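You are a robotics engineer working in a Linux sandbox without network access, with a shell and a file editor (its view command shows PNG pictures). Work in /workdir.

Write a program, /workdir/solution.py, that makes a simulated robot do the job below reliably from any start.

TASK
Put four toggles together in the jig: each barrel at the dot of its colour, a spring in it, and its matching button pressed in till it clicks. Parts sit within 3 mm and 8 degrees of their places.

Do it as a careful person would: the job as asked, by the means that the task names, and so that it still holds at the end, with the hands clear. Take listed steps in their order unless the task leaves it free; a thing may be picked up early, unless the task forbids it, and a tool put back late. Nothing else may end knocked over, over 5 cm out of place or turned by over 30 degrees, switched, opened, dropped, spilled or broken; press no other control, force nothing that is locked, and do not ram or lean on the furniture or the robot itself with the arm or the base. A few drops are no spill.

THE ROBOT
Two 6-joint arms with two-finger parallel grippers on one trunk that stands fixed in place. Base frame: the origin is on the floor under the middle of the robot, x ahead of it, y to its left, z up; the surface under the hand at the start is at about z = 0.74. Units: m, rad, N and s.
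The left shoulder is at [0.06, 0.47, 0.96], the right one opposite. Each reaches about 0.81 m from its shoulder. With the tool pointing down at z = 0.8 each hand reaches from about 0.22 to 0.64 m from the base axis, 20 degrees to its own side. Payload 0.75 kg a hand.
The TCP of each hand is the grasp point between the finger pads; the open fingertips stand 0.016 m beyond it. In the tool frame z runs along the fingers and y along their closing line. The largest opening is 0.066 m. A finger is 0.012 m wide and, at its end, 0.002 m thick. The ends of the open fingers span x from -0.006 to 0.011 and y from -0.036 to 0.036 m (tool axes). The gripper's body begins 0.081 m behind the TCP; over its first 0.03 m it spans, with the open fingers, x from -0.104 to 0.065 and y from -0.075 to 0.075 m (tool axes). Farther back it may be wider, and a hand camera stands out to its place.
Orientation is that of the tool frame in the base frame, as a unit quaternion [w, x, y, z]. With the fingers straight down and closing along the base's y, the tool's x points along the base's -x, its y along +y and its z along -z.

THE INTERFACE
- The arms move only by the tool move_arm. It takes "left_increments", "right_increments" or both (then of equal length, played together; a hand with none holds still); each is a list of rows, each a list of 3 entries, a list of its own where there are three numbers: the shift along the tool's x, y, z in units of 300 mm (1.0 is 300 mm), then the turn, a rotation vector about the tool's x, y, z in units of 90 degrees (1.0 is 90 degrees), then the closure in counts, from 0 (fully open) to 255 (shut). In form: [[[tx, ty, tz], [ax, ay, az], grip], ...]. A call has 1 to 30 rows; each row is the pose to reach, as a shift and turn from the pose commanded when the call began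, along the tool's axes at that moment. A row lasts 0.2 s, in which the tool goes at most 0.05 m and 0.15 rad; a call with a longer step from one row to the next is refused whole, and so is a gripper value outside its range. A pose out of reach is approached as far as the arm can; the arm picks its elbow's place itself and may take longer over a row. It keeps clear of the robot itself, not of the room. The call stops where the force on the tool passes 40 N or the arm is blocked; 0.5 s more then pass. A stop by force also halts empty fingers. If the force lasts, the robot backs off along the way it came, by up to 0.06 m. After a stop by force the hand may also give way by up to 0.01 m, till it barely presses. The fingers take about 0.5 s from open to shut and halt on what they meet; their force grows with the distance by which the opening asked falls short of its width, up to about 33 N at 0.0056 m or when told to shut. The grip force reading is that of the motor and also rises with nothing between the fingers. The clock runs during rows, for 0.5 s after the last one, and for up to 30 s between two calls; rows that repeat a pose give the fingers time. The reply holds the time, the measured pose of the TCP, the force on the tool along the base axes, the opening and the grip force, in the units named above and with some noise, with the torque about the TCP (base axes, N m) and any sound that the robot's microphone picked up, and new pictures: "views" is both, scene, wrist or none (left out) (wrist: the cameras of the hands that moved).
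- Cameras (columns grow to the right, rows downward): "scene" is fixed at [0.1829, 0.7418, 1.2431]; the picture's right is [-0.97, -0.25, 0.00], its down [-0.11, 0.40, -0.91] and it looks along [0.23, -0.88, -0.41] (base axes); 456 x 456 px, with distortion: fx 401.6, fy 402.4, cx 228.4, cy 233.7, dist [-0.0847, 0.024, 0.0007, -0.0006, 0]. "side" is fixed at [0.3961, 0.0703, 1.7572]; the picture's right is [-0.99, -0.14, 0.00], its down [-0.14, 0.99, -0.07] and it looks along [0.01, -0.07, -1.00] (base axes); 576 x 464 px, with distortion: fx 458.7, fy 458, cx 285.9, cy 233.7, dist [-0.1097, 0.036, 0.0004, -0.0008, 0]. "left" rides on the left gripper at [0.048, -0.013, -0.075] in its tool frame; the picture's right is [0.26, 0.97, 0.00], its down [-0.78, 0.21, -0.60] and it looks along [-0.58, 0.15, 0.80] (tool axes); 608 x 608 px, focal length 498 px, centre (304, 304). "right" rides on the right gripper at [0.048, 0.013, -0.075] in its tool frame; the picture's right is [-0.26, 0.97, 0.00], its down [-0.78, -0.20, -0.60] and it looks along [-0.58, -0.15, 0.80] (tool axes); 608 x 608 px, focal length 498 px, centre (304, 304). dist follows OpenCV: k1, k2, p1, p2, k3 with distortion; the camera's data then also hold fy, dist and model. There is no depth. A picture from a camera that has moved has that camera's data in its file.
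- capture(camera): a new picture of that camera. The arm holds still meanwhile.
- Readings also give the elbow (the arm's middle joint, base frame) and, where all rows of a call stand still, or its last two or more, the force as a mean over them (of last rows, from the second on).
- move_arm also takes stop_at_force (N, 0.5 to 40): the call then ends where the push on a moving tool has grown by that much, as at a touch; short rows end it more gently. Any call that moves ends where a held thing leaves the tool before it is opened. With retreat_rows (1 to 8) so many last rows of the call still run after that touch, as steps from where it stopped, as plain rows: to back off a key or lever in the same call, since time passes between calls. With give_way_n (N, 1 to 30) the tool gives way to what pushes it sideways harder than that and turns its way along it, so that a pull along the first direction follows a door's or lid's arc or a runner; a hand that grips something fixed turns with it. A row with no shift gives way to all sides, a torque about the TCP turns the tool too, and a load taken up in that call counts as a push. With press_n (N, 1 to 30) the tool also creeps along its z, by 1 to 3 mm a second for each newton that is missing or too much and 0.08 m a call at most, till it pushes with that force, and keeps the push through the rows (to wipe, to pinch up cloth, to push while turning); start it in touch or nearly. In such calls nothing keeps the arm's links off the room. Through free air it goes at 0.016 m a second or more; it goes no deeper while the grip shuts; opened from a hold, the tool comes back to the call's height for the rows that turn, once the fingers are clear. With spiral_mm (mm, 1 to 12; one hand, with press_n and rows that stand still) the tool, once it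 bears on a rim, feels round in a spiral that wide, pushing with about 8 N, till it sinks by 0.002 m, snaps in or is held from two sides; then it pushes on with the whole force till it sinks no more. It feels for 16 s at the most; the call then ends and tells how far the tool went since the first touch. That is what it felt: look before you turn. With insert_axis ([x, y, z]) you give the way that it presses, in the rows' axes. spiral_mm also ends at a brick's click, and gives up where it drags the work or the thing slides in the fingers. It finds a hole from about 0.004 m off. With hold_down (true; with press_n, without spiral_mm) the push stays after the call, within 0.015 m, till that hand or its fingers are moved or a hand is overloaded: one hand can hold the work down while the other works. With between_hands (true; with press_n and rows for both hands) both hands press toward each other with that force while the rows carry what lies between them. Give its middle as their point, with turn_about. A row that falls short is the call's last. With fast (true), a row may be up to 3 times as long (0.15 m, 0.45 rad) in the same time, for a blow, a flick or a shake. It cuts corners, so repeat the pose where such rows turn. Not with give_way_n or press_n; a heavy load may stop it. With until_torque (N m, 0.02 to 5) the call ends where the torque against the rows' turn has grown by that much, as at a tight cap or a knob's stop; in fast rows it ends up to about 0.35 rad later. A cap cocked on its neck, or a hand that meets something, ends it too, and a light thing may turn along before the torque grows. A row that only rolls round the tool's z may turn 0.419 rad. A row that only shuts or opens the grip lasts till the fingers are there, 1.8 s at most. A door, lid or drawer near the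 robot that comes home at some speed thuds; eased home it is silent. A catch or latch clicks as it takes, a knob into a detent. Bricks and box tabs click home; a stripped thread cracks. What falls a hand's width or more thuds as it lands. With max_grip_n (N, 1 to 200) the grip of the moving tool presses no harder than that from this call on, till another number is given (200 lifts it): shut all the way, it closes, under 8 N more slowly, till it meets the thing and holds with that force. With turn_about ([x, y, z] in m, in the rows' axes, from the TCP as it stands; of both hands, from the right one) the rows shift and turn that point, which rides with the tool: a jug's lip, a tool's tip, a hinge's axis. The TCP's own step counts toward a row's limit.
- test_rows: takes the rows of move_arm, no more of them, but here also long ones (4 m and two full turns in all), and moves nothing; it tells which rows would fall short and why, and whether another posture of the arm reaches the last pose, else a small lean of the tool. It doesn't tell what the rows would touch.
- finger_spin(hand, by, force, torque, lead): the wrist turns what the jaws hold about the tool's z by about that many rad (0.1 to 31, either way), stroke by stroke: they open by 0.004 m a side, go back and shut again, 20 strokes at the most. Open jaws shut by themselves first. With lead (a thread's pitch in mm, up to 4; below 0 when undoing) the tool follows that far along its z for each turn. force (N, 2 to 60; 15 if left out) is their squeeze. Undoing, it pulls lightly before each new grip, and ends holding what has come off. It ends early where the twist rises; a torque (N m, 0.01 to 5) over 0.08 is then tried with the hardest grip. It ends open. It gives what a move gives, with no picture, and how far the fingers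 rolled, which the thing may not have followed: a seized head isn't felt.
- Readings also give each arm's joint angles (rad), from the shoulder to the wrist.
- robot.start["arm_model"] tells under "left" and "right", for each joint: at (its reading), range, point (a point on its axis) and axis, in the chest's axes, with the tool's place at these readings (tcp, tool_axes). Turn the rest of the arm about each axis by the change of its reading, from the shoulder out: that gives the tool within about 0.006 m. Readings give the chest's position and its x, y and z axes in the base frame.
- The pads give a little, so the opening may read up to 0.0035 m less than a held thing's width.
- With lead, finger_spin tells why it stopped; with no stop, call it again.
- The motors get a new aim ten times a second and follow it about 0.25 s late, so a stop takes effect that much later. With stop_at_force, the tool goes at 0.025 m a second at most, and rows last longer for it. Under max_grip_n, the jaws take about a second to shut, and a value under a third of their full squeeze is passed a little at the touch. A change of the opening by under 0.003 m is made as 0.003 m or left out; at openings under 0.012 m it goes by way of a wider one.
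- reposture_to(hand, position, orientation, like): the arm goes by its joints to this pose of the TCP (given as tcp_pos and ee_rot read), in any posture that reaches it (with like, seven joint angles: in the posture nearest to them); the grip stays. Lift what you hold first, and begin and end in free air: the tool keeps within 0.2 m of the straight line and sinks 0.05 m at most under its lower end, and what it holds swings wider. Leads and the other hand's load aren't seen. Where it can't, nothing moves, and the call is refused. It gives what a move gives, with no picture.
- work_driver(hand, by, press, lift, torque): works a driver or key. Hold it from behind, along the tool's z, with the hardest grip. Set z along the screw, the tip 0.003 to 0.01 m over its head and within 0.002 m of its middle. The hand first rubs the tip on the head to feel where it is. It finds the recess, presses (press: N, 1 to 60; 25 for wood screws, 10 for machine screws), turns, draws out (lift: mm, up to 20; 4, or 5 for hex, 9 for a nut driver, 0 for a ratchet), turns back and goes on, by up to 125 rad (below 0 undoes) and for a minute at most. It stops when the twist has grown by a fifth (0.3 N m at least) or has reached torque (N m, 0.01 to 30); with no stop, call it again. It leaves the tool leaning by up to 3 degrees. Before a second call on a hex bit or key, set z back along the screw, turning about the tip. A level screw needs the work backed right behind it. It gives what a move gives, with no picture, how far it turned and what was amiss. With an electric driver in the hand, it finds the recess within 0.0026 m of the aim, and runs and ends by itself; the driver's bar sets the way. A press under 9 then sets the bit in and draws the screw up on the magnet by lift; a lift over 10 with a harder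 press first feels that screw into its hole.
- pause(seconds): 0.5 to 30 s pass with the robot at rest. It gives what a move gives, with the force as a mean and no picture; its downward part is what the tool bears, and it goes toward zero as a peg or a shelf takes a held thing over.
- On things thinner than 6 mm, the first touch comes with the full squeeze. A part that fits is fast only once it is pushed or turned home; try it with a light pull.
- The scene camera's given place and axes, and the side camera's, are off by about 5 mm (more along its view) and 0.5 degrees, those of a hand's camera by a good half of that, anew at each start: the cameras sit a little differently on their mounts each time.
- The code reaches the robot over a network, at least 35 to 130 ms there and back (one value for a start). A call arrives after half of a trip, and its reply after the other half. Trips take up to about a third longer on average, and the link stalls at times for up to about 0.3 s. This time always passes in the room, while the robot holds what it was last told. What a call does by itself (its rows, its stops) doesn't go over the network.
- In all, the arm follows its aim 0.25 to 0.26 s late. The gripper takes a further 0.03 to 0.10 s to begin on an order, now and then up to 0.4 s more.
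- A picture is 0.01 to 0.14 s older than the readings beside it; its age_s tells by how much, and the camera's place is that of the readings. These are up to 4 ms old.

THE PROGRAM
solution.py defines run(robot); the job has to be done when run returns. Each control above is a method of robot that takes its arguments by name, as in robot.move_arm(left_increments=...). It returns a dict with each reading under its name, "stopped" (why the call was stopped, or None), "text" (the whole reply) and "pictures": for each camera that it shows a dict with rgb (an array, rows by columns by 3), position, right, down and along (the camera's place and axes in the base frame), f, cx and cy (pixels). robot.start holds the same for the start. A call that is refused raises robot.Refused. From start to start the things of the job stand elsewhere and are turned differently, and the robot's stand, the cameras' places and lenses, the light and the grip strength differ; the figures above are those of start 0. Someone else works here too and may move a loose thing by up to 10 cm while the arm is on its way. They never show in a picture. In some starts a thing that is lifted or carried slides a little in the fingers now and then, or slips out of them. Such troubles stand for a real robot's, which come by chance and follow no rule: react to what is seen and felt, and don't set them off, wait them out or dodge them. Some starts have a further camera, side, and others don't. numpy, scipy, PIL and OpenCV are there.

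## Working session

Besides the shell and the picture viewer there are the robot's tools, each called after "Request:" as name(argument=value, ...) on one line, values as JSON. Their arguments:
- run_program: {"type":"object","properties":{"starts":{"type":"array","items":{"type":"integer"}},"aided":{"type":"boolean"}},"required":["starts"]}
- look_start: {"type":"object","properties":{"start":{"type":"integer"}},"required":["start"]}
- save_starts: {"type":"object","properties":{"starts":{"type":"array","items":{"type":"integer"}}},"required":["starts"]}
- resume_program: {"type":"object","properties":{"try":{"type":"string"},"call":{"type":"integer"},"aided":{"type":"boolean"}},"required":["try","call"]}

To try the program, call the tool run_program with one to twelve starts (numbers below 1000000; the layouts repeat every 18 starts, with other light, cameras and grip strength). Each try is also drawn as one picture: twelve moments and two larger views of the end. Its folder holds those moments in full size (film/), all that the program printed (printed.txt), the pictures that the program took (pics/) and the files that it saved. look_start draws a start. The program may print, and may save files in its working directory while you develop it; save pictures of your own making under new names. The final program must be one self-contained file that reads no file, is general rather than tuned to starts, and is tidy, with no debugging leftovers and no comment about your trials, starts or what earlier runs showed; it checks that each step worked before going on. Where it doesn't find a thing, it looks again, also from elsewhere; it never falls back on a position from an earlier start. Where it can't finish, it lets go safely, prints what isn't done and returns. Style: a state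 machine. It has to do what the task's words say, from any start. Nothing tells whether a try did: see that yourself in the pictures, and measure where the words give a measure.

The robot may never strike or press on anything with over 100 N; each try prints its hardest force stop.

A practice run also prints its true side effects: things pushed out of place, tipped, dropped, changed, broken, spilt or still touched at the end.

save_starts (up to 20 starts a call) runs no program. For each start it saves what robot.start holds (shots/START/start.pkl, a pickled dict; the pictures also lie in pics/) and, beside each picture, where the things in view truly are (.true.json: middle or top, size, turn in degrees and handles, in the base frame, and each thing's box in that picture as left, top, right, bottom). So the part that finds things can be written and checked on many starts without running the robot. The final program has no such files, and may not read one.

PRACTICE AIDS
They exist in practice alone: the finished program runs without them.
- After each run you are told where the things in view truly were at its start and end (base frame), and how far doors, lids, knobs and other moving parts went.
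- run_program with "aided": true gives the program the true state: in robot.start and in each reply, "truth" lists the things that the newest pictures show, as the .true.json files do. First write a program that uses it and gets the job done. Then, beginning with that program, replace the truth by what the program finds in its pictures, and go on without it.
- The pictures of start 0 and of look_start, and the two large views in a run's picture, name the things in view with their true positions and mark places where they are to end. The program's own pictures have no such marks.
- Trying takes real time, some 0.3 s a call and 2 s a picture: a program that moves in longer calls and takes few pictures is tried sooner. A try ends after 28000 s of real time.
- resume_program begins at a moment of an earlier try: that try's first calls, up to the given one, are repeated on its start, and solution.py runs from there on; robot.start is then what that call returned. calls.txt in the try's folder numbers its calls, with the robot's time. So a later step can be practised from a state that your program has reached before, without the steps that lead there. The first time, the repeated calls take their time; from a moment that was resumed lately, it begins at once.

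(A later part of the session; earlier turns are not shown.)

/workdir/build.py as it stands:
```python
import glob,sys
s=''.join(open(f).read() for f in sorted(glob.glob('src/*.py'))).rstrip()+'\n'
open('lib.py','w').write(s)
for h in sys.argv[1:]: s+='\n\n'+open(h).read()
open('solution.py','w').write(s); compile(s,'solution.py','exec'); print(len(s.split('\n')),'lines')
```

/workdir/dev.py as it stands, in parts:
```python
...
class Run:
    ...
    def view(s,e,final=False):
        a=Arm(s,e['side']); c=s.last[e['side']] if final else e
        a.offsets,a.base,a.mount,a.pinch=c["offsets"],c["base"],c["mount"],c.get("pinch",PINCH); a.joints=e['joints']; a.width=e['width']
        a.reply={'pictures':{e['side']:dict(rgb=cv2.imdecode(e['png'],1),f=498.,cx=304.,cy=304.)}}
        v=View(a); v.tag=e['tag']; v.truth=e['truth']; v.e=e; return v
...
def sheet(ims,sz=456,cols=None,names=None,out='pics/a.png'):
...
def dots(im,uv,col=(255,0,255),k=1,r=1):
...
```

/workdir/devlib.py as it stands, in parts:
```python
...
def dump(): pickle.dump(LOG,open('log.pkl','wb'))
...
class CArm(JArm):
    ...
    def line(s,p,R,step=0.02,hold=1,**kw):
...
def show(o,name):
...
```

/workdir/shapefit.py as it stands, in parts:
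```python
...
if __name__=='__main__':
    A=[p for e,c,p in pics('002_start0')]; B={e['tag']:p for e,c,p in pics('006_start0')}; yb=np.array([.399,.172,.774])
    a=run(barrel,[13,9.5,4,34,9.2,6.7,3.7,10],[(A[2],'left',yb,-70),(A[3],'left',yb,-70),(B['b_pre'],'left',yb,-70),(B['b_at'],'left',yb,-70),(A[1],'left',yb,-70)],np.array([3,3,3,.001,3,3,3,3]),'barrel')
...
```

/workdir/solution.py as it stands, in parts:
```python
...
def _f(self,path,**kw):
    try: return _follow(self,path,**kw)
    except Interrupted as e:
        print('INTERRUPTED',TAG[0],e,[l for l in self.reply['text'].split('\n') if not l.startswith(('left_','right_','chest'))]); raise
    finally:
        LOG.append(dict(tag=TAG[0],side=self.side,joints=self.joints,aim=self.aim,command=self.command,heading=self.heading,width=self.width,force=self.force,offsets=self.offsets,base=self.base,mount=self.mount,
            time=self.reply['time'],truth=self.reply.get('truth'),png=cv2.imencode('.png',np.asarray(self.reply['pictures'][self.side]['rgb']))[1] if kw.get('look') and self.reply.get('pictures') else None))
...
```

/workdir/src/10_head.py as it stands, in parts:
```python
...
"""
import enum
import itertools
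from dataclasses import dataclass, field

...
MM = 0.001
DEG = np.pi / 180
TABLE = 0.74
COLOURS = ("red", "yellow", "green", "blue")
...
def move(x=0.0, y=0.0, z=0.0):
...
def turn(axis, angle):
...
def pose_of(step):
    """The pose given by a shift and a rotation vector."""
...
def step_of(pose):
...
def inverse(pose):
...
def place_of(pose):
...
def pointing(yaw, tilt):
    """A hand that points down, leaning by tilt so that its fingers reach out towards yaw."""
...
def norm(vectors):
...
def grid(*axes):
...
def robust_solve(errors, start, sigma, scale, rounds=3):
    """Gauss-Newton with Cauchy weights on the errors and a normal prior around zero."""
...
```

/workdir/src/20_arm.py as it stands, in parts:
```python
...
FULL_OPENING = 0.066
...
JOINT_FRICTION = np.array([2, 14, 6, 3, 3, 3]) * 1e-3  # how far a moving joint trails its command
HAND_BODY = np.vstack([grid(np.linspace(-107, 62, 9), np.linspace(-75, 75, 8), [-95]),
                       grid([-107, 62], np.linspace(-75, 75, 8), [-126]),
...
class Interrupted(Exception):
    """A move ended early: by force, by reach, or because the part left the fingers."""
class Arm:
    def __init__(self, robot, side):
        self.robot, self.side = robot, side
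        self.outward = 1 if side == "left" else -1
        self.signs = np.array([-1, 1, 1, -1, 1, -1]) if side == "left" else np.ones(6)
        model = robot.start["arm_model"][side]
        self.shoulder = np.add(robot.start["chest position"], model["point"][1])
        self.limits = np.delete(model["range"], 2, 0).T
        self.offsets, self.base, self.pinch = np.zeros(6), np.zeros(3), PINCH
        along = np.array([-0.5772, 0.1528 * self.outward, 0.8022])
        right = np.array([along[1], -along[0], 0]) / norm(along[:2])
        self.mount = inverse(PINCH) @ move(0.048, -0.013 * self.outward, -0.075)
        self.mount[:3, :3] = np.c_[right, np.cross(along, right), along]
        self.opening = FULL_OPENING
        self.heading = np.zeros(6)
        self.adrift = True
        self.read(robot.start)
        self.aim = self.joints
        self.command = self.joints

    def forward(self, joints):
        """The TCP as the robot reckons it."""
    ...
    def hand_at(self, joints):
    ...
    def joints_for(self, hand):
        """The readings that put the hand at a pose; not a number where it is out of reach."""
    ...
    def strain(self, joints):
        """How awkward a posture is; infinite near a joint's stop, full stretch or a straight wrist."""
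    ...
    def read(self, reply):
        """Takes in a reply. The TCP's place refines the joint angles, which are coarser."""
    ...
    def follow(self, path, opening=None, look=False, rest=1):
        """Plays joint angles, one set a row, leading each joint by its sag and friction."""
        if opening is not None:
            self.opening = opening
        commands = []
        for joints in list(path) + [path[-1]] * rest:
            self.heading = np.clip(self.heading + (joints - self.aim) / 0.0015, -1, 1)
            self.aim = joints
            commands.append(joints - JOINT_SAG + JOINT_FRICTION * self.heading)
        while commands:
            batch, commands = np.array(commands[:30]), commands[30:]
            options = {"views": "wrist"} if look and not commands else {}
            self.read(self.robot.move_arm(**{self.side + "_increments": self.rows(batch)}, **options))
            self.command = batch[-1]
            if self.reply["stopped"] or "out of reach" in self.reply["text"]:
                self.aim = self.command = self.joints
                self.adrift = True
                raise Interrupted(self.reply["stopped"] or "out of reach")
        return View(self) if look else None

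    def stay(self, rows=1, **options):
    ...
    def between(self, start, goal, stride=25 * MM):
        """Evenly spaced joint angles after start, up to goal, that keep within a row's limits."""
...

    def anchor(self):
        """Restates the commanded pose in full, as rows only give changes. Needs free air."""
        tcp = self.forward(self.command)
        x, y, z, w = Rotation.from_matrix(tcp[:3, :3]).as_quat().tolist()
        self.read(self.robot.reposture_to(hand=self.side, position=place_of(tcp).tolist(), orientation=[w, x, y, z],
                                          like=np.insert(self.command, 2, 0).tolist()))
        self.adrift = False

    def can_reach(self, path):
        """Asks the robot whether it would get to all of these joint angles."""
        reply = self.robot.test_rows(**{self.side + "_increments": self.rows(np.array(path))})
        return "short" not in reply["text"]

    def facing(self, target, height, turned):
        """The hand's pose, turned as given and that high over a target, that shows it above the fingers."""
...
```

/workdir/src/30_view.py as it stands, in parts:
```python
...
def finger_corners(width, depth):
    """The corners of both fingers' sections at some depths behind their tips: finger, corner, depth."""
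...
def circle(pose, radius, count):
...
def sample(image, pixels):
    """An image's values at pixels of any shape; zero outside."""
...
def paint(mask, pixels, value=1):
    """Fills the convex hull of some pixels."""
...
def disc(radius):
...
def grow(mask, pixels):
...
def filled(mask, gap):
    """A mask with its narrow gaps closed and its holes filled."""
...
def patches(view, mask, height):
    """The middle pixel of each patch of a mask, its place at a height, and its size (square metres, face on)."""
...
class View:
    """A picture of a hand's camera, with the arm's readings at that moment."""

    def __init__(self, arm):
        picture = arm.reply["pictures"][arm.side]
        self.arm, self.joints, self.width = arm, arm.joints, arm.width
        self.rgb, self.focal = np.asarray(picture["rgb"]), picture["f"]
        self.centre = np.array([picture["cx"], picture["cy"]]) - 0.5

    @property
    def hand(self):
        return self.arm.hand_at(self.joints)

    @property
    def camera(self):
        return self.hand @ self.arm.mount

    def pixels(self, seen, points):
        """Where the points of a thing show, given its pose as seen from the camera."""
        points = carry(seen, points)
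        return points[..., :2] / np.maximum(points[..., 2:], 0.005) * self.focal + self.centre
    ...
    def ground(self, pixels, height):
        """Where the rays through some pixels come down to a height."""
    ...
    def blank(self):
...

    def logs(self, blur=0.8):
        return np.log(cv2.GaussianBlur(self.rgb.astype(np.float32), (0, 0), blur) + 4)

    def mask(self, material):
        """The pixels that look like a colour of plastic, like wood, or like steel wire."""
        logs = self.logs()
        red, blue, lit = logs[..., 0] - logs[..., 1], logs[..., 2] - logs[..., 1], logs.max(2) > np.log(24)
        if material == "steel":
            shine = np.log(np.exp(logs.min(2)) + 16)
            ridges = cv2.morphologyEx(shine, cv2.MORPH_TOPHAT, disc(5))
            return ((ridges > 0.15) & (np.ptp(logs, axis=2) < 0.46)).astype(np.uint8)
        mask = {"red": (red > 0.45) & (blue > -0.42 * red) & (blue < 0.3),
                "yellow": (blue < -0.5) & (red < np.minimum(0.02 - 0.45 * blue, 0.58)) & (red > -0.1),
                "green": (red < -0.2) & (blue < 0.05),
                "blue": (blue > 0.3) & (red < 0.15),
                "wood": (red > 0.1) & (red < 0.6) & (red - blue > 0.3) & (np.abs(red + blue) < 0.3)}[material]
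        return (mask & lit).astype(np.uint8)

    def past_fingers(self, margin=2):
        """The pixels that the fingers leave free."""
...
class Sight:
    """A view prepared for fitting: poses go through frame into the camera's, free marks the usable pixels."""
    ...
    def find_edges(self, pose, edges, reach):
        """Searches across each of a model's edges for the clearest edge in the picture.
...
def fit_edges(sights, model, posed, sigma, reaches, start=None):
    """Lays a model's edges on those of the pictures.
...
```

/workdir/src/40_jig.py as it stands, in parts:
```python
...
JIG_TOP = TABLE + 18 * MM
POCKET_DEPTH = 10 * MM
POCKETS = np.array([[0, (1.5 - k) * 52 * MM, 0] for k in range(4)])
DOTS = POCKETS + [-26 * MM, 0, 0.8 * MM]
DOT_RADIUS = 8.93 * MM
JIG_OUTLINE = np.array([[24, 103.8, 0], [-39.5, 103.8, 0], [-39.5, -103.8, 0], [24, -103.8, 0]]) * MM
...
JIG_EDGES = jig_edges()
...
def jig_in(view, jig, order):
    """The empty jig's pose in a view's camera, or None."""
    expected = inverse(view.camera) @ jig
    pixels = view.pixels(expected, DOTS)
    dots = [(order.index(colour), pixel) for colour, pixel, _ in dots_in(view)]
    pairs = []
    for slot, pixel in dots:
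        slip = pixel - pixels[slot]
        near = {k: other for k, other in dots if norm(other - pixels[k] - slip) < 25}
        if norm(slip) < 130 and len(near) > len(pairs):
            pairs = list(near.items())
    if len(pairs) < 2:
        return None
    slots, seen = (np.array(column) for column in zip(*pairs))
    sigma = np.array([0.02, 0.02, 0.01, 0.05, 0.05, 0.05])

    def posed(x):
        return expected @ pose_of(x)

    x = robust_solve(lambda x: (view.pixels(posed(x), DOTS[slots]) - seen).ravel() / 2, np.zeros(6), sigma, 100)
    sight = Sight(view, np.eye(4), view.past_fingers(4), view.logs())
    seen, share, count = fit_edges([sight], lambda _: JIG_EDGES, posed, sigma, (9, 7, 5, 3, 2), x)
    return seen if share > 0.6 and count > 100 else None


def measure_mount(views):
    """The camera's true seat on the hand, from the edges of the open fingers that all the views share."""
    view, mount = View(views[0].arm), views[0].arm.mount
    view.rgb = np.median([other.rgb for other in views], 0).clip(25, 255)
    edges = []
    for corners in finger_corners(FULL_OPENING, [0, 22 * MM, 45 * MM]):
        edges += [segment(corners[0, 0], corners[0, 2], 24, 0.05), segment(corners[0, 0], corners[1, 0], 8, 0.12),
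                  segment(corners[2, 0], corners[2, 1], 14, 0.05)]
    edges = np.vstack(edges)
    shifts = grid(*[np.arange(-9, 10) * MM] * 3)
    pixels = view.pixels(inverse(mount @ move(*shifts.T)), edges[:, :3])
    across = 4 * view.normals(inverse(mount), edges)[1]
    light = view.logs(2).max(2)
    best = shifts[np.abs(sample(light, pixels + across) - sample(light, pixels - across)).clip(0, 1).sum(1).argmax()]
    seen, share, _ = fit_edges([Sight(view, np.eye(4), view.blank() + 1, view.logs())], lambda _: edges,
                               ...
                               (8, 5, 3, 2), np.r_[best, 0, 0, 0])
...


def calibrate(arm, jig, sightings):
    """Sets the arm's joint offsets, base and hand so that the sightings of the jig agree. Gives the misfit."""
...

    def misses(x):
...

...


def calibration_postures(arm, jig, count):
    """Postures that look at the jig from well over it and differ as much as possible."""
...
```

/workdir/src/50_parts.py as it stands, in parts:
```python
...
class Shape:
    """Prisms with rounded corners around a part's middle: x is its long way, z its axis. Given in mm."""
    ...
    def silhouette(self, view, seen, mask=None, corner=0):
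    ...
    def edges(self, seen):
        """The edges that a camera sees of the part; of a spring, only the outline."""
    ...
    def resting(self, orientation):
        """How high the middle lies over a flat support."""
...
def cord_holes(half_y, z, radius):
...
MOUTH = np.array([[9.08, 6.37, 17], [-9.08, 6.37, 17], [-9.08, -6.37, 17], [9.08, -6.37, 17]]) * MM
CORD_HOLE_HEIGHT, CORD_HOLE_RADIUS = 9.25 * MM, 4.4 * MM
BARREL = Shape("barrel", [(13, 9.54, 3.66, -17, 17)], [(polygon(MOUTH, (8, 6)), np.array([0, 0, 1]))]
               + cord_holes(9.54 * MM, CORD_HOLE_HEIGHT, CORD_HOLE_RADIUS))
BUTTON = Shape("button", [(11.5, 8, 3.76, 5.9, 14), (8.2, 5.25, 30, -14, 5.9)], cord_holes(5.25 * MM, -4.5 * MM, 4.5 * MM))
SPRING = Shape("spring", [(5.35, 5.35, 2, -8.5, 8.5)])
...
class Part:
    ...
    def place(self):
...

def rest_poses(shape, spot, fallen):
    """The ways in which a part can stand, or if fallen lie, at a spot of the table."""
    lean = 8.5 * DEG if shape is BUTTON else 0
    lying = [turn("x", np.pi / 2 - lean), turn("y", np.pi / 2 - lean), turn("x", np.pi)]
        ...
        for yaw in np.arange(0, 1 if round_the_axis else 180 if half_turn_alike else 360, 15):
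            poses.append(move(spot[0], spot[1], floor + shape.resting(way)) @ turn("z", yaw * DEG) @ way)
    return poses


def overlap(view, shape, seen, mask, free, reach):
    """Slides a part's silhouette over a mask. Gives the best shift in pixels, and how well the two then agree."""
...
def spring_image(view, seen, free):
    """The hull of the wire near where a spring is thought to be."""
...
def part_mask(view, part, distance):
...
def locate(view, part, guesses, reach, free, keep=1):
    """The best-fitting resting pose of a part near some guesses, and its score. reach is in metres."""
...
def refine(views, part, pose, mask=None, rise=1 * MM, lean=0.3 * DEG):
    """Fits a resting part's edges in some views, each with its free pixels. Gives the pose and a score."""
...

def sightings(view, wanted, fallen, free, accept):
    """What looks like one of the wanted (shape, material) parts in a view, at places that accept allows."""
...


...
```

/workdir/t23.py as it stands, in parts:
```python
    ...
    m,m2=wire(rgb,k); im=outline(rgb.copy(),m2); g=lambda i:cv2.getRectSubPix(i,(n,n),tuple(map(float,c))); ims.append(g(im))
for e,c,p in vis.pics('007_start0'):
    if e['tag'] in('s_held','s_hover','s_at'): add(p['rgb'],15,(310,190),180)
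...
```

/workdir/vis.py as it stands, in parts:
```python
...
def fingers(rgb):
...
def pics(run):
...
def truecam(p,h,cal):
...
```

```bash
cd /workdir && python3 - <<'E'
s=open('src/30_view.py').read()
s=s.replace('''        self.centre = np.array([picture["cx"], picture["cy"]]) - 0.5
''','''        self.centre = np.array([picture["cx"], picture["cy"]]) - 0.5
        self.mask = functools.cache(self.looks_like)
''')
s=s.replace('''    def logs(self, blur=0.8):
        return np.log(cv2.GaussianBlur(self.rgb.astype(np.float32), (0, 0), blur) + 4)

    def mask(self, material):''','''    @functools.cached_property
    def logs(self):
        return np.log(cv2.GaussianBlur(self.rgb.astype(np.float32), (0, 0), 0.8) + 4)

    def looks_like(self, material):''')
s=s.replace('''        logs = self.logs()
        red, blue, lit = logs[..., 0] - logs[..., 1], logs[..., 2] - logs[..., 1], logs.max(2) > np.log(24)
        if material == "steel":
            shine = np.log(np.exp(logs.min(2)) + 16)
            ridges = cv2.morphologyEx(shine, cv2.MORPH_TOPHAT, disc(5))
            return ((ridges > 0.15) & (np.ptp(logs, axis=2) < 0.46)).astype(np.uint8)
''','''        r, g, b = cv2.split(self.logs)
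        red, blue, least, most = r - g, b - g, np.minimum(np.minimum(r, g), b), np.maximum(np.maximum(r, g), b)
        if material == "steel":
            ridges = cv2.morphologyEx(np.log(np.exp(least) + 16), cv2.MORPH_TOPHAT, disc(5))
            return ((ridges > 0.15) & (most - least < 0.46)).astype(np.uint8)
''').replace("(mask & lit)","(mask & (most > np.log(24)))")
open('src/30_view.py','w').write(s)
s=open('src/10_head.py').read().replace("import enum\n","import enum\nimport functools\n"); open('src/10_head.py','w').write(s)
s=open('src/40_jig.py').read().replace("view.logs(2).max(2)","cv2.GaussianBlur(view.logs.max(2), (0, 0), 2)").replace("view.logs()","view.logs"); open('src/40_jig.py','w').write(s)
s=open('src/50_parts.py').read().replace("view.logs()","view.logs")
i=s.index('def sightings(')
s=s[:i]+'''def sightings(view, materials, fallen, free, plausible):
    """The parts of some materials that a view seems to show, at places that are plausible."""
    found = []
    for material in materials:
        shapes, least, most = ([SPRING], 50, 280) if material == "steel" else ([BARREL, BUTTON], 150, 1800)
        mask = part_mask(view, Part(shapes[0], material, None), view.camera[2, 3] - TABLE + 0.05) & free
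        for pixel, spot, size in patches(view, mask, TABLE + 15 * MM):
            span = np.sqrt(size) * view.focal / norm(spot - place_of(view.camera))
            around = circle(move(*pixel), 1.1 * span + 3, 24)[:, :2]
            on_wood = sample(view.mask("wood") & free, around).sum() > 0.3 * sample(free, around).sum()
            if least < size / MM ** 2 < most and (on_wood or fallen) and plausible(spot):
                fits = []
                for shape in shapes:
                    guesses = rest_poses(shape, False) + (rest_poses(shape, True) if fallen else [])
                    for guess in guesses:
                        guess[:3, 3] = view.ground(pixel, guess[2, 3])
                    fits.append(Part(shape, material, *locate(view, Part(shape, material, None), guesses, 3 * MM, free, 2)))
                found.append(max(fits, key=lambda part: part.score))
    return [part for part in found if part.score > 0.55]


def merge(found):
    """Joins the sightings of the same thing. What was seen well and often comes first."""
    merged = []
    for part in sorted(found, key=lambda part: -part.score):
        same = [other for other in merged if other.material == part.material and norm(other.place - part.place) < 14 * MM]
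        if not same:
            merged.append(part)
        elif same[0].shape is part.shape:
            same[0].score += 0.1 * (part.score - 0.55)
    return sorted(merged, key=lambda part: -part.score)


'''
s=s.replace('def rest_poses(shape, spot, fallen):\n    """The ways in which a part can stand, or if fallen lie, at a spot of the table."""','def rest_poses(shape, fallen):\n    """The ways in which a part stands at first, or lies on the table after a fall."""')
s=s.replace("move(spot[0], spot[1], floor + shape.resting(way))","move(z=floor + shape.resting(way))")
open('src/50_parts.py','w').write(s)
s=open('src/30_view.py').read()
s=s.replace('''    @property
    def hand(self):
        return self.arm.hand_at(self.joints)
''','''    @functools.cached_property
    def tcp(self):
        return self.arm.forward(self.joints)

    @property
    def hand(self):
        return self.arm.hand_at(self.joints)
''') if 0 else s
open('src/30_view.py','w').write(s)
E
python3 build.py h_log.py; cat > t25.py <<'E'
from dev import *
import vis,devlib
class V(View):
    def __init__(s,rgb): s.rgb=rgb; s.focal=498.; s.centre=np.array([303.5,303.5])
def mk(s): return Shape("button", [(11.5, s[0], s[1], s[2], s[3]), (s[4], s[5], 30, s[6], s[2])], cord_holes(s[5] * MM, s[7] * MM, s[8] * MM))
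D=[]
def add(p,c,P,held):
    R,t,pt,Rt=vis.truecam(p,c,devlib.CAL0[c]); cam=np.eye(4); cam[:3,:3]=R; cam[:3,3]=t; v=V(p['rgb']); free=1-vis.fingers(p['rgb']) if not held else v.blank()+1
    seen=inverse(cam)@P; m=filled(v.looks_like(held or 'green'),1); sh,a=overlap(v,BUTTON,seen,m,free,60); seen[:2,3]+=sh/498*seen[2,3]; D.append([v,seen,free])
for e,c,p in vis.pics('007_start0'):
    if e['tag']=='u_held': add(p,c,move(.4655,-.171,.8177)@turn('z',-116*DEG),'yellow')
    if e['tag']=='u_hover': add(p,c,move(.5445,.015,.7967)@turn('z',-91*DEG),'yellow')
A=[p for e,c,p in vis.pics('002_start0')]
for k in(11,12): add(A[k],'right',move(.4235,-.147,.7547)@turn('z',-116*DEG),None)
s=np.array([8,3.76,5.9,14,8.2,5.25,-14,-4.5,4.5]); s0=s.copy(); sig=np.array([.01,.01,.01,.1,.1,.1])
for it in range(8):
    sh=mk(s); M=[]
    for d in D:
        S=Sight(d[0],np.eye(4),d[2],d[0].logs); d[1],share,n=fit_edges([S],sh.edges,lambda x:d[1]@pose_of(x),sig,(7,5,3) if it<2 else (3,2)); M.append((S.find_edges(d[1],sh.edges(d[1]),4 if it<4 else 2),share))
    def res(z):
        sh2=mk(s+z[:9]*1e3); out=[]
        for k,(d,((P,f,n,_),_)) in enumerate(zip(D,M)):
            E0=sh.edges(d[1])[:,:3]; idx=norm(P[:,None]-E0).argmin(1); Pn=[]
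            # move points with the shape parameters
            q=P.copy(); y=s+z[:9]*1e3; head=P[:,2]>(s[2]-.01)*MM; r=norm(P[:,[0,2]]-[0,s[7]*MM]); hole=(abs(r-s[8]*MM)<1e-6); stem=~head&~hole
            q[head,1]*=y[0]/s[0]; q[head,2]=(y[2]+(P[head,2]/MM-s[2])*(y[3]-y[2])/(s[3]-s[2]))*MM
            q[stem,0]*=y[4]/s[4]; q[~head,1]*=y[5]/s[5]; q[stem,2]+=(y[6]-s[6])*MM*(abs(P[stem,2]-s[6]*MM)<1e-6)
            q[hole,0]*=y[8]/s[8]; q[hole,2]=y[7]*MM+(P[hole,2]-s[7]*MM)*y[8]/s[8]
            out.append(((d[0].pixels(d[1]@pose_of(z[9+6*k:15+6*k]),q)-f)*n).sum(1)/.7)
        return np.concatenate(out)
    z=robust_solve(res,np.zeros(9+6*len(D)),np.r_[.001,1e-6,.001,1e-6,[.001]*5,np.tile(sig,len(D))],1); s=s+z[:9]*1e3
    for k,d in enumerate(D): d[1]=d[1]@pose_of(z[9+6*k:15+6*k])
    print(s.round(2),[round(m[1],2) for m in M])
ims=[]
for v,P,_ in D:
    uv=v.pixels(P,mk(s).edges(P)[:,:3]); c=(uv.max(0)+uv.min(0))*1.5; n=int(np.ptp(uv,axis=0).max()*3.5)
    ims.append(cv2.getRectSubPix(dots(cv2.resize(v.rgb,None,fx=3,fy=3,interpolation=2),uv,k=3,r=1.2),(n,n),tuple(map(float,c))))
sheet(ims,456)
E
python3 t25.py
```

```text
766 lines
[  7.93   3.76   5.8   14.     8.54   5.58 -13.97  -3.74   4.41] [np.float64(0.74), np.float64(0.62), np.float64(0.76), np.float64(0.68)]
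[  7.88   3.76   5.8   14.     8.59   5.75 -13.89  -3.33   4.42] [np.float64(0.84), np.float64(0.75), np.float64(0.79), np.float64(0.7)]
[  7.86   3.76   5.8   14.     8.57   5.84 -13.84  -3.14   4.4 ] [np.float64(0.88), np.float64(0.77), np.float64(0.82), np.float64(0.73)]
[  7.87   3.76   5.81  14.     8.58   5.87 -13.83  -3.07   4.38] [np.float64(0.91), np.float64(0.85), np.float64(0.83), np.float64(0.71)]
[  7.84   3.76   5.8   14.     8.57   5.91 -13.83  -3.03   4.38] [np.float64(0.9), np.float64(0.8), np.float64(0.82), np.float64(0.74)]
[  7.84   3.76   5.8   14.     8.57   5.93 -13.82  -2.97   4.36] [np.float64(0.91), np.float64(0.8), np.float64(0.83), np.float64(0.71)]
[  7.84   3.76   5.8   14.     8.57   5.93 -13.82  -2.95   4.35] [np.float64(0.91), np.float64(0.81), np.float64(0.82), np.float64(0.71)]
[  7.83   3.76   5.8   14.     8.57   5.94 -13.82  -2.94   4.35] [np.float64(0.91), np.float64(0.82), np.float64(0.83), np.float64(0.73)]
```

View /workdir/pics/a.png

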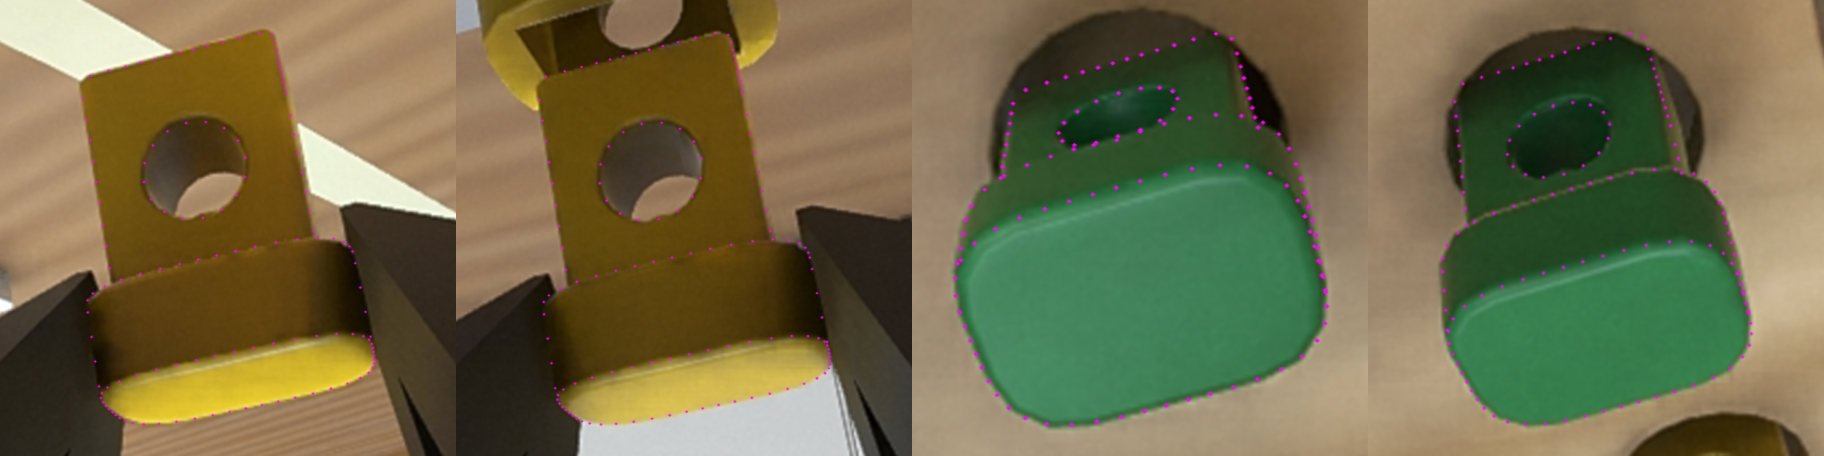

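```bash
cd /workdir && python3 - <<'E'
s=open('src/50_parts.py').read()
s=s.replace('''BUTTON = Shape("button", [(11.5, 8, 3.76, 5.9, 14), (8.2, 5.25, 30, -14, 5.9)], cord_holes(5.25 * MM, -4.5 * MM, 4.5 * MM))''',
'''BUTTON = Shape("button", [(11.5, 7.85, 3.76, 5.8, 14), (8.57, 5.94, 30, -13.85, 5.8)],
               cord_holes(5.94 * MM, -2.95 * MM, 4.35 * MM))''').replace("lean = 8.5 * DEG","lean = 7 * DEG")
s+='''def in_fingers(view, part, held):
    """A held part's pose in the hand, sought near the one known so far, and its score."""
    frame, shape = inverse(view.arm.mount), part.shape
    free = view.past_fingers(0)
    mask, guesses = part_mask(view, Part(shape, part.material, None), 0.1), []
    for pitch in (0,) if shape is SPRING else (0, -10, 10, -20, 20):
        guess = turn("y", pitch * DEG) @ held
        shift, agreement = overlap(view, shape, frame @ guess, mask, free, 40)
        seen = frame @ guess
        downward = view.pixels(frame @ move(*-MM * view.hand[2, :3] * [1, 0, 1]) @ guess, np.zeros(3)) - view.pixels(seen, np.zeros(3))
        slide = np.clip(shift @ downward / (downward @ downward + 1), -8, 8)
        guesses.append((agreement - abs(pitch) * 0.002, move(*-slide * MM * view.hand[2, :3] * [1, 0, 1]) @ guess))
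    fits = []
    level = view.hand.copy()
    level[:3, 3] = 0
    for _, guess in sorted(guesses, key=lambda entry: -entry[0])[:2]:
        if shape is SPRING:
            sight = Sight(view, frame, view.blank() + 1, spring_image(view, frame @ guess, free))
            sigma = [0.4 * MM, 0.3 * MM, 1 * MM, 0.5 * DEG, 1 * DEG, 0.01 * DEG]
        else:
            sight = Sight(view, frame, view.blank() + 1, view.logs)
            sigma = [3 * MM, 0.5 * MM, 3 * MM, 1 * DEG, 5 * DEG, 1 * DEG]
        upright = turn("y", np.arctan2(-view.hand[2, 0], -view.hand[2, 2]))
        pose, share, _ = fit_edges([sight], shape.edges, lambda x: upright @ pose_of(x) @ inverse(upright) @ guess,
                                   sigma, (7, 5, 3, 2))
        fits.append((pose, share))
    return max(fits, key=lambda fit: fit[1])


def into_barrel(eye):
    """Points of a seated spring that can be seen from eye through its barrel's openings (barrel's frame)."""
    points = np.vstack([circle(move(z=z * MM), 4.8 * MM, 24)[:, :3] for z in (2, 0.5, -1, -2.5, -4)])
    sight = eye - points
    probes = points + np.arange(1, 32)[:, None, None] * MM * sight / norm(sight)[:, None]
    hollow = ((np.abs(probes[..., :2]) < MOUTH[0, :2] - MM).all(-1)
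              | (np.hypot(probes[..., 0], probes[..., 2] - CORD_HOLE_HEIGHT) < CORD_HOLE_RADIUS - MM))
    return points[~(BARREL.holds(probes) & ~hollow).any(0)]


def steel_in_barrel(view, barrel):
    """The share of colourless, shining pixels where a seated spring would show."""
    seen = inverse(view.camera) @ barrel.pose
    spots = view.blank()
    for pixel in view.pixels(seen, into_barrel(place_of(inverse(seen)))):
        cv2.circle(spots, pixel.round().astype(int).tolist(), 2, 1, -1)
    logs = view.logs[(spots & view.past_fingers()) > 0]
    return ((np.ptp(logs, axis=1) < 0.55) & (logs.min(1) > np.log(45))).sum() / max(len(logs), 50)


'''
s=s.replace('''    level = view.hand.copy()
    level[:3, 3] = 0
''','')
open('src/50_parts.py','w').write(s)
s=open('src/20_arm.py').read()
s=s.replace('''    def anchor(self):''','''    def line(self, start, goal, rows):
        """Joint angles that take the hand straight from one pose to another."""
        step = step_of(inverse(start) @ goal)
        return list(self.joints_for(np.array([start @ pose_of(step * k / rows) for k in range(1, rows + 1)])))

    def settle(self, hand, tolerance, tries, point=(0, 0, 0), **options):
        """Comes down to a pose, again and again the same way, till a point in the hand is over its place.

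        The joints stick and slip, so what they missed by is added to the next try.
        """
        goal = self.joints_for(hand)
        run = goal - self.joints_for(move(z=7 * MM) @ hand)
        run = np.sign(run) * np.maximum(np.abs(run), 0.004)
        for attempt in range(tries):
            start = goal - run + self.trim
            self.follow(self.between(self.aim, start, 12 * MM) + list(start + np.outer([0, 0.4, 0.7, 0.9, 1], run)),
                        **options)
            miss = carry(self.hand, point) - carry(hand, point)
            if norm(miss[:2]) < tolerance and abs(miss[2]) < 1.5 * MM:
                break
            if attempt < tries - 1:
                self.trim = self.trim + (goal - self.joints) * max(0.4, 0.8 - 0.15 * attempt)
        return miss

    def lower(self, hand, force=0.0, rows=3):
        """Goes on down to a pose, and beyond it by as much as the joints give under a downward push."""
        goal = self.joints_for(hand)
        heights = self.hand_at(goal + np.vstack([np.zeros(6), np.eye(6) * 1e-5]))[:, 2, 3]
        give = -force * (heights[1:] - heights[0]) / 1e-5 / JOINT_STIFFNESS
        self.follow(list(np.linspace(self.aim, goal + self.trim + give, rows + 1)[1:]))

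    def rise(self, height, **options):
        """Lifts the hand straight up from where it is, as far as it can reach."""
        here = self.hand
        path = [joints for joints in self.line(here, move(z=height) @ here, int(height / 0.005) + 1)
                if np.isfinite(joints).all()]
        return self.follow(self.between(self.aim, self.joints) + path, **options)

    def anchor(self):''')
s=s.replace('''        self.heading = np.zeros(6)
''','''        self.heading, self.trim = np.zeros(6), np.zeros(6)
''')
s=s.replace('''HAND_BODY =''','''JOINT_STIFFNESS = np.array([300, 300, 250, 130, 130, 60])  # N m per rad
HAND_BODY =''')
open('src/20_arm.py','w').write(s)
E
cat > src/60_plan.py <<'E'
# ---------------------------------------------------------------- where things are, and how to move them

SEAT_HEIGHT = {BARREL: 7 * MM, SPRING: 1 * MM, BUTTON: 24 * MM}  # a seated part's middle over the jig's top
ENTRY_DEPTH = {BARREL: POCKET_DEPTH, SPRING: 31.5 * MM, BUTTON: 14 * MM}  # from touching the rim to being seated
SPRING_DROP = 23.5 * MM  # a spring is let go this far over its seat, with its lower half in the barrel
FINGER_ROOM = 14 * MM  # how much wider than a part the fingers open
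CLUTTER = TABLE + 15 * MM  # flat things of no concern reach this high


@dataclass
class Grasps:
    """The ways to hold a shape: the hand's poses in the part, and the poses that leave the part looking alike."""
    hands: np.ndarray
    widths: np.ndarray
    costs: np.ndarray
    alike: np.ndarray


def grasps_of(holds, alike):
    rows = [(move(z=height * MM) @ pointing(yaw * DEG, tilt * DEG), width * MM, cost + ((tilt - 18) / 28) ** 2)
            for yaw, height, width, cost in holds for tilt in range(-50, 51, 5)]
    return Grasps(*map(np.array, zip(*rows)), alike)


HALF_TURNS = turn("z", np.array([0, np.pi]))
ALL_TURNS = turn("z", np.arange(24) * 15 * DEG)
GRASPS = {BARREL: grasps_of([(90, 9, 26, 0), (0, 1.5, 19.1, 0.5)], HALF_TURNS),
          BUTTON: grasps_of([(90, 10, 23, 0), (0, 10, 15.7, 0.5)], HALF_TURNS),
          SPRING: grasps_of([(0, 4.5, 10.7, 0)], np.vstack([ALL_TURNS, ALL_TURNS @ turn("x", np.pi)]))}


@dataclass
class Step:
    """One carry: which arm takes the part at which pose, how it holds it, and where it puts it."""
    cost: float
    arm: Arm
    start: np.ndarray
    grasp: np.ndarray
    width: float
    goal: np.ndarray


def standoff(arm, hand):
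    """A pose over a grasp from which the camera sees the whole part."""
    lens = place_of(arm.mount)
    return move(z=16 * MM) @ hand @ move(*lens / norm(lens) * 40 * MM)


def lookout(arm, hand):
    """A pose beside and over a place of release from which the camera sees past the held part."""
    lens = place_of(arm.mount)
    inward = np.sign(((arm.shoulder - place_of(hand)) * hand[..., :3, 1]).sum(-1))
    return move(z=10 * MM) @ hand @ move(*lens / norm(lens) * 25 * MM) @ move(y=inward * 24 * MM)


class Scene:
    def __init__(self, jig, order):
        self.jig, self.order = jig, order
        self.card = 45 * MM
        self.loose, self.seated, self.views = [], {}, []

    def seat(self, shape, slot):
        """The pose of a part in its place. Springs and buttons go by their barrel as it stands."""
        if shape is BARREL:
            return self.jig @ move(*POCKETS[slot]) @ move(z=SEAT_HEIGHT[BARREL]) @ turn("z", np.pi / 2)
        return self.seated[BARREL, slot].pose @ move(z=SEAT_HEIGHT[shape] - SEAT_HEIGHT[BARREL])

    def find_card(self):
        """Finds how far behind the jig the bare table ends, where the instruction card stands."""
        depths = np.arange(45, 200, 5) * MM
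        points = carry(self.jig, grid(depths, np.linspace(-0.1, 0.1, 21), [TABLE - JIG_TOP]))
        wood = seen = 0
        for view in self.views:
            pixels, free = view.pixels(inverse(view.camera), points), view.past_fingers()
            wood = wood + sample(view.mask("wood") & free, pixels).reshape(len(depths), -1).sum(1)
            seen = seen + sample(free, pixels).reshape(len(depths), -1).sum(1)
        self.card = depths[np.argmin(np.r_[(wood > 0.6 * seen)[:-1], False])]

    def on_jig(self, spot, margin=5 * MM):
        x, y, _ = carry(inverse(self.jig), spot)
        return JIG_OUTLINE[1, 0] - margin < x < JIG_OUTLINE[0, 0] + margin and abs(y) < JIG_OUTLINE[0, 1] + 25 * MM + margin

    def boxes(self, without):
        """The pose and half size of everything that a hand has to keep off."""
        middle, half = JIG_OUTLINE.mean(0), np.ptp(JIG_OUTLINE, axis=0) / 2
        return ([(self.jig @ move(*middle[:2], -0.02), np.r_[half[:2], 0.02]),
                 (self.jig @ move(self.card, 0, TABLE - JIG_TOP) @ turn("y", 25 * DEG) @ move(0.05, 0, 0.15),
                  np.array([0.05, 0.25, 0.17]))]
                + [(part.pose, part.shape.half) for part in self.loose + list(self.seated.values())
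                   if part not in without])

    def room(self, hands, opening, without=(), load=None):
        """For each pose of a hand, the least gap between it or its load and anything else."""
        fingers = finger_corners(opening, np.array([0, 6, 13, 21, 30, 42, 58, 75]) * MM).reshape(-1, 3)
        low = fingers if load is None else np.vstack([fingers, load])
        points = carry(hands, np.vstack([low, HAND_BODY]))
        gaps = points[..., 2] - np.r_[np.full(len(low), TABLE), np.full(len(HAND_BODY), CLUTTER)]
        for pose, half in self.boxes(without):
            beyond = np.abs(carry(inverse(pose), points)) - half
            gaps = np.minimum(gaps, np.maximum(np.maximum(beyond[..., 0], beyond[..., 1]), beyond[..., 2]))
        return gaps.min(-1)

    def hold_costs(self, arm, part, poses, index, without):
        """How hard it is for an arm to hold a part at some poses with one of its grasps."""
        grasps = GRASPS[part.shape]
        hands = poses @ grasps.hands[index]
        costs = np.where(hands[:, 2, 2] < -0.55, arm.strain(arm.joints_for(hands)), np.inf)
        for other in (move(z=30 * MM) @ hands, standoff(arm, hands), lookout(arm, hands)):
            costs = costs + 0.1 * arm.strain(arm.joints_for(other))
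        fine = np.isfinite(costs)
        if fine.any():
            opening = grasps.widths[index] + FINGER_ROOM
            gap = np.minimum(self.room(hands[fine], opening, without),
                             self.room(standoff(arm, hands[fine]), opening, without) - 4 * MM)
            wrist = place_of(hands[fine] @ move(z=-0.2))
            costs[fine] += (np.where(gap > 0.5 * MM, np.maximum(0, 1 - gap / (7 * MM)) * 2, np.inf)
                            + np.maximum(0, 0.24 - wrist[:, 0]) * 10)
        return costs

    def steps(self, arms, part, starts, goals, without):
        """The best carry from each start to each goal, for each arm and grasp."""
        grasps, ends = GRASPS[part.shape], np.array(starts + goals)[:, None] @ GRASPS[part.shape].alike
        for arm, index in itertools.product(arms, range(len(grasps.hands))):
            costs = self.hold_costs(arm, part, ends.reshape(-1, 4, 4), index, without).reshape(ends.shape[:2])
            if part.shape is SPRING:
                costs[len(starts):] += 0.8 * np.abs(ends[len(starts):, :, :3, 0] @ self.jig[:3, 0])
            best, cost = ends[np.arange(len(ends)), costs.argmin(1)], costs.min(1)
            for i, j in itertools.product(range(len(starts)), range(len(starts), len(ends))):
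                if np.isfinite(cost[i] + cost[j]):
                    yield i, j - len(starts), Step(cost[i] + cost[j] + grasps.costs[index], arm, best[i],
                                                   grasps.hands[index], grasps.widths[index], best[j])

    def bare(self, views, spot, hidden=None):
        """Whether the table is seen to be bare around a spot."""
        ring = np.vstack([circle(move(*spot), radius * MM, int(4 * radius))[:, :3] for radius in np.arange(1, 30, 1.5)])
        verdicts = []
        for view in views:
            pixels = view.pixels(inverse(view.camera), ring)
            shown = sample(view.past_fingers(6) if hidden is None else view.past_fingers(6) & (1 - hidden), pixels) > 0
            if shown.mean() > 0.6 and norm(spot - place_of(view.camera)) < 0.5:
                edges = norm(sample(view.logs, pixels[shown] + [1.5, 0]) - sample(view.logs, pixels[shown] - [1.5, 0])) \
                    + norm(sample(view.logs, pixels[shown] + [0, 1.5]) - sample(view.logs, pixels[shown] - [0, 1.5]))
                verdicts.append(sample(view.mask("wood"), pixels[shown]).mean() > 0.96 and np.percentile(edges, 98) < 0.25)
        return sum(verdicts) > 0.5 * len(verdicts)

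    def bare_spots(self, part, count):
        """Free spots of the table, well apart, beginning with those that both arms reach easily."""
        spots = grid(np.arange(0.3, 0.53, 0.02), np.arange(-0.24, 0.21, 0.02), [TABLE])
        others = [other.place for other in self.loose if other is not part]
        chosen = []
        for spot in sorted(spots, key=lambda spot: norm(spot[:2] - [0.36, 0])):
            if (len(chosen) < count and not self.on_jig(spot, 35 * MM)
                    and all(norm((other - spot)[:2]) > 45 * MM for other in others + chosen) and self.bare(self.views, spot)):
                chosen.append(spot)
        return chosen

    def rests(self, part, lying):
        """Poses on free spots of the table in which a part can wait for a new grasp."""
        ways = [pose for pose in rest_poses(part.shape, lying) if abs(pose[2, 2]) < 0.5 or not lying]
        return [move(*spot[:2], TABLE + part.shape.resting(way @ move(*-place_of(way) @ way[:3, :3]))) @ move(*-place_of(way)) @ way
                for spot in self.bare_spots(part, 4) for way in ways[::2 if lying else 1]]

    def routes(self, arms, part, goal, without):
        """First carries that bring a part towards its goal, best first: straight there, or to a rest on the table."""
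        direct = sorted((step for _, _, step in self.steps(arms, part, [part.pose], [goal], without)), key=lambda s: s.cost)
        for step in direct[:12]:
            yield step, True
        rests = self.rests(part, False)
        onward = np.full(len(rests), np.inf)
        for i, _, step in self.steps(arms, part, rests, [goal], without):
            onward[i] = min(onward[i], step.cost)
        first = [(step.cost + onward[j], step) for _, j, step in self.steps(arms, part, [part.pose], rests, without)]
        for cost, step in sorted(first, key=lambda entry: entry[0])[:12]:
            if np.isfinite(cost):
                yield step, False
        if not part.upright:
            first = self.steps(arms, part, [part.pose], self.rests(part, True), without)
            for step in sorted((step for _, _, step in first), key=lambda s: s.cost)[:12]:
                yield step, False


E
cat > src/70_job.py <<'E'
# ---------------------------------------------------------------- the job

class State(enum.Enum):
    FIND_JIG = "find_jig"
    SURVEY = "survey"
    CHOOSE = "choose"
    REACH = "reach"
    GRASP = "grasp"
    CARRY = "carry"
    INSERT = "insert"
    PRESS = "press"
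    VERIFY = "verify"
    SET_DOWN = "set_down"
    RECOVER = "recover"
    INSPECT = "inspect"
    FINISH = "finish"
    DONE = "done"


TASKS = [(shape, slot) for shape in (BARREL, SPRING, BUTTON) for slot in range(4)]
GOOD = 0.72  # the least score of a part seen from close by


class Job:
    def __init__(self, robot):
        self.arms = [Arm(robot, "left"), Arm(robot, "right")]
        self.arm = self.scene = None
        self.task = self.part = self.step = self.held = self.view = None
        self.direct = self.clicked = False
        self.tries, self.searches = collections.Counter(), collections.Counter()
        self.false_parts = []

    def run(self):
        state = State.FIND_JIG
        while state is not State.DONE:
            try:
                state = getattr(self, state.value)()
            except Interrupted as reason:
                print(f"A move ended early: {reason}")
                self.tries["stops"] += 1
                state = State.RECOVER if self.tries["stops"] < 25 else State.FINISH

    # ---- moving about

    def use(self, arm):
        """Makes one arm the working one, with the other out of its way."""
        for other in self.arms:
            if other is not arm and self.arm in (other, None):
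                self.arm = other
                self.travel(move(0.32, 0.5 * other.outward, 1.0) @ pointing(0, 0), opening=FULL_OPENING)
        self.arm = arm

    def travel(self, hand, **options):
        """Takes the working hand to a pose, over whatever is in between."""
        arm, goal = self.arm, self.arm.joints_for(hand)
        if not np.isfinite(arm.strain(goal)):
            raise Interrupted("the pose is out of reach")
        if arm.adrift:
            arm.anchor()
        load = None if self.held is None else carry(self.held, grid(*[(-1, 0, 1)] * 3) * self.part.shape.half)
        routes = []
        for lift in (0, 0.015, 0.03, 0.05, 0.08, 0.12):
            up, over = (arm.joints_for(move(z=lift) @ arm.hand_at(joints)) for joints in (arm.aim, goal))
            if np.isfinite([up, over]).all():
                middle = [up] + arm.between(up, over)
                gap = 1 if self.scene is None else self.scene.room(
                    arm.hand_at(np.array(middle)), max(arm.opening, options.get("opening", 0)),
                    () if self.held is None else [self.part], load).min()
                routes.append((min(gap, 14 * MM), -lift, arm.between(arm.aim, up) + middle + arm.between(over, goal, 15 * MM)))
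        arm.trim = np.zeros(6)
        return arm.follow(max(routes, key=lambda route: route[:2])[2], **options)

    def look_at(self, target, height, yaws, tilts=(0, 10, 20, 30, 40), merit=None):
        """A view of a target from the easiest of some directions, or None if the arm gets to none."""
        arm, (yaw, tilt) = self.arm, grid(yaws, tilts).T
        hands = arm.facing(np.asarray(target), height, pointing(yaw * DEG, tilt * DEG))
        costs = arm.strain(arm.joints_for(hands)) + np.abs(yaw - yaws[0]) / 60 + tilt / 40
        if self.scene:
            costs[self.scene.room(hands, FULL_OPENING) < 10 * MM] = np.inf
        if merit:
            costs -= [merit(hand @ arm.mount) if np.isfinite(cost) else 0 for hand, cost in zip(hands, costs)]
        for index in np.argsort(costs)[:5]:
            if np.isfinite(costs[index]) and arm.can_reach([arm.joints_for(hands[index])]):
                return self.travel(hands[index], opening=FULL_OPENING, look=True)
        return None

    def sweep(self, round_):
        """Views of the working arm's half of the table; each round looks from elsewhere."""
        side = self.arm.outward
        x, yaw, height = [(0.41, 95, 0.27), (0.36, 50, 0.22), (0.48, 70, 0.2), (0.33, 110, 0.22)][round_ % 4]
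        middle = -0.05 if self.scene is None else self.scene.jig[1, 3]
        views = [self.look_at([x, middle + side * y, TABLE], height, -side * (yaw + np.array([0, -20, 20, -40])))
                 for y in (0.27, 0.16, 0.05)]
        return [view for view in views if view]

    # ---- states

    def find_jig(self):
        """Finds the jig and calibrates each arm on it."""
        views = []
        for arm in self.arms:
            self.use(arm)
            own = self.sweep(0)
            for round_ in range(1, 5):
                found = next(filter(None, map(spot_jig, own)), None)
                if found or self.scene:
                    break
                own += self.sweep(round_)
            if not (found or self.scene):
                print("The jig was not found.")
                return State.FINISH
            self.scene = self.scene or Scene(*found)
            if not self.calibrate_arm(own):
                print(f"The {arm.side} arm could not be calibrated on the jig.")
                return State.FINISH
            if arm is self.arms[0]:
                self.scene.jig, arm.base = move(*-arm.base * [1, 1, 0]) @ self.scene.jig, arm.base * [0, 0, 1]
            views += own
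        self.take_stock(views, False)
        self.scene.find_card()
        return State.CHOOSE

    def calibrate_arm(self, views):
        arm, scene, seen = self.arm, self.scene, []
        postures = calibration_postures(arm, scene.jig, 14)
        for batch in (postures[:7], postures[7:]):
            while batch:
                joints = batch.pop(int(norm(np.array(batch) - arm.aim).argmin()))
                if arm.can_reach([joints]):
                    view = self.travel(arm.hand_at(joints), look=True)
                    seen.append((view, jig_in(view, scene.jig, scene.order)))
            mount = measure_mount(views + [view for view, _ in seen])
            arm.mount = arm.mount if mount is None else mount
            good = [sighting for sighting in seen if sighting[1] is not None]
            if len(good) >= 6 and calibrate(arm, scene.jig, good) < 1.2 * MM:
                return True
        return len(good) >= 4 and calibrate(arm, scene.jig, good) < 2.5 * MM

    def take_stock(self, views, fallen):
        """Lists anew the loose parts that are still needed."""
        scene = self.scene
        needed = collections.Counter((shape, self.material(shape, slot)) for shape, slot in TASKS
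                                     if (shape, slot) not in scene.seated)
        found = []
        for view in views:
            free = view.past_fingers()
            for part in scene.seated.values():
                free &= 1 - grow(part.shape.silhouette(view, inverse(view.camera) @ part.pose), 3)
            for dot in DOTS:
                rim = circle(scene.jig @ move(*dot), DOT_RADIUS + 2 * MM, 16)[:, :3]
                paint(free, view.pixels(inverse(view.camera), rim), 0)
            found += sightings(view, {material for _, material in needed}, fallen, free,
                               lambda spot: spot[0] > 0.17 and abs(spot[1]) < 0.55 and (fallen or not scene.on_jig(spot)))
        scene.views, scene.loose = views, []
        for part in merge(found):
            false = any(other.material == part.material and norm(other.place - part.place) < 12 * MM
                        for other in self.false_parts)
            if needed[part.shape, part.material] > 0 and not false:
                needed[part.shape, part.material] -= 1
                scene.loose.append(part)

    def material(self, shape, slot):
        return "steel" if shape is SPRING else self.scene.order[slot]

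    def survey(self):
        views = []
        for arm in sorted(self.arms, key=lambda arm: arm is not self.arm):
            self.use(arm)
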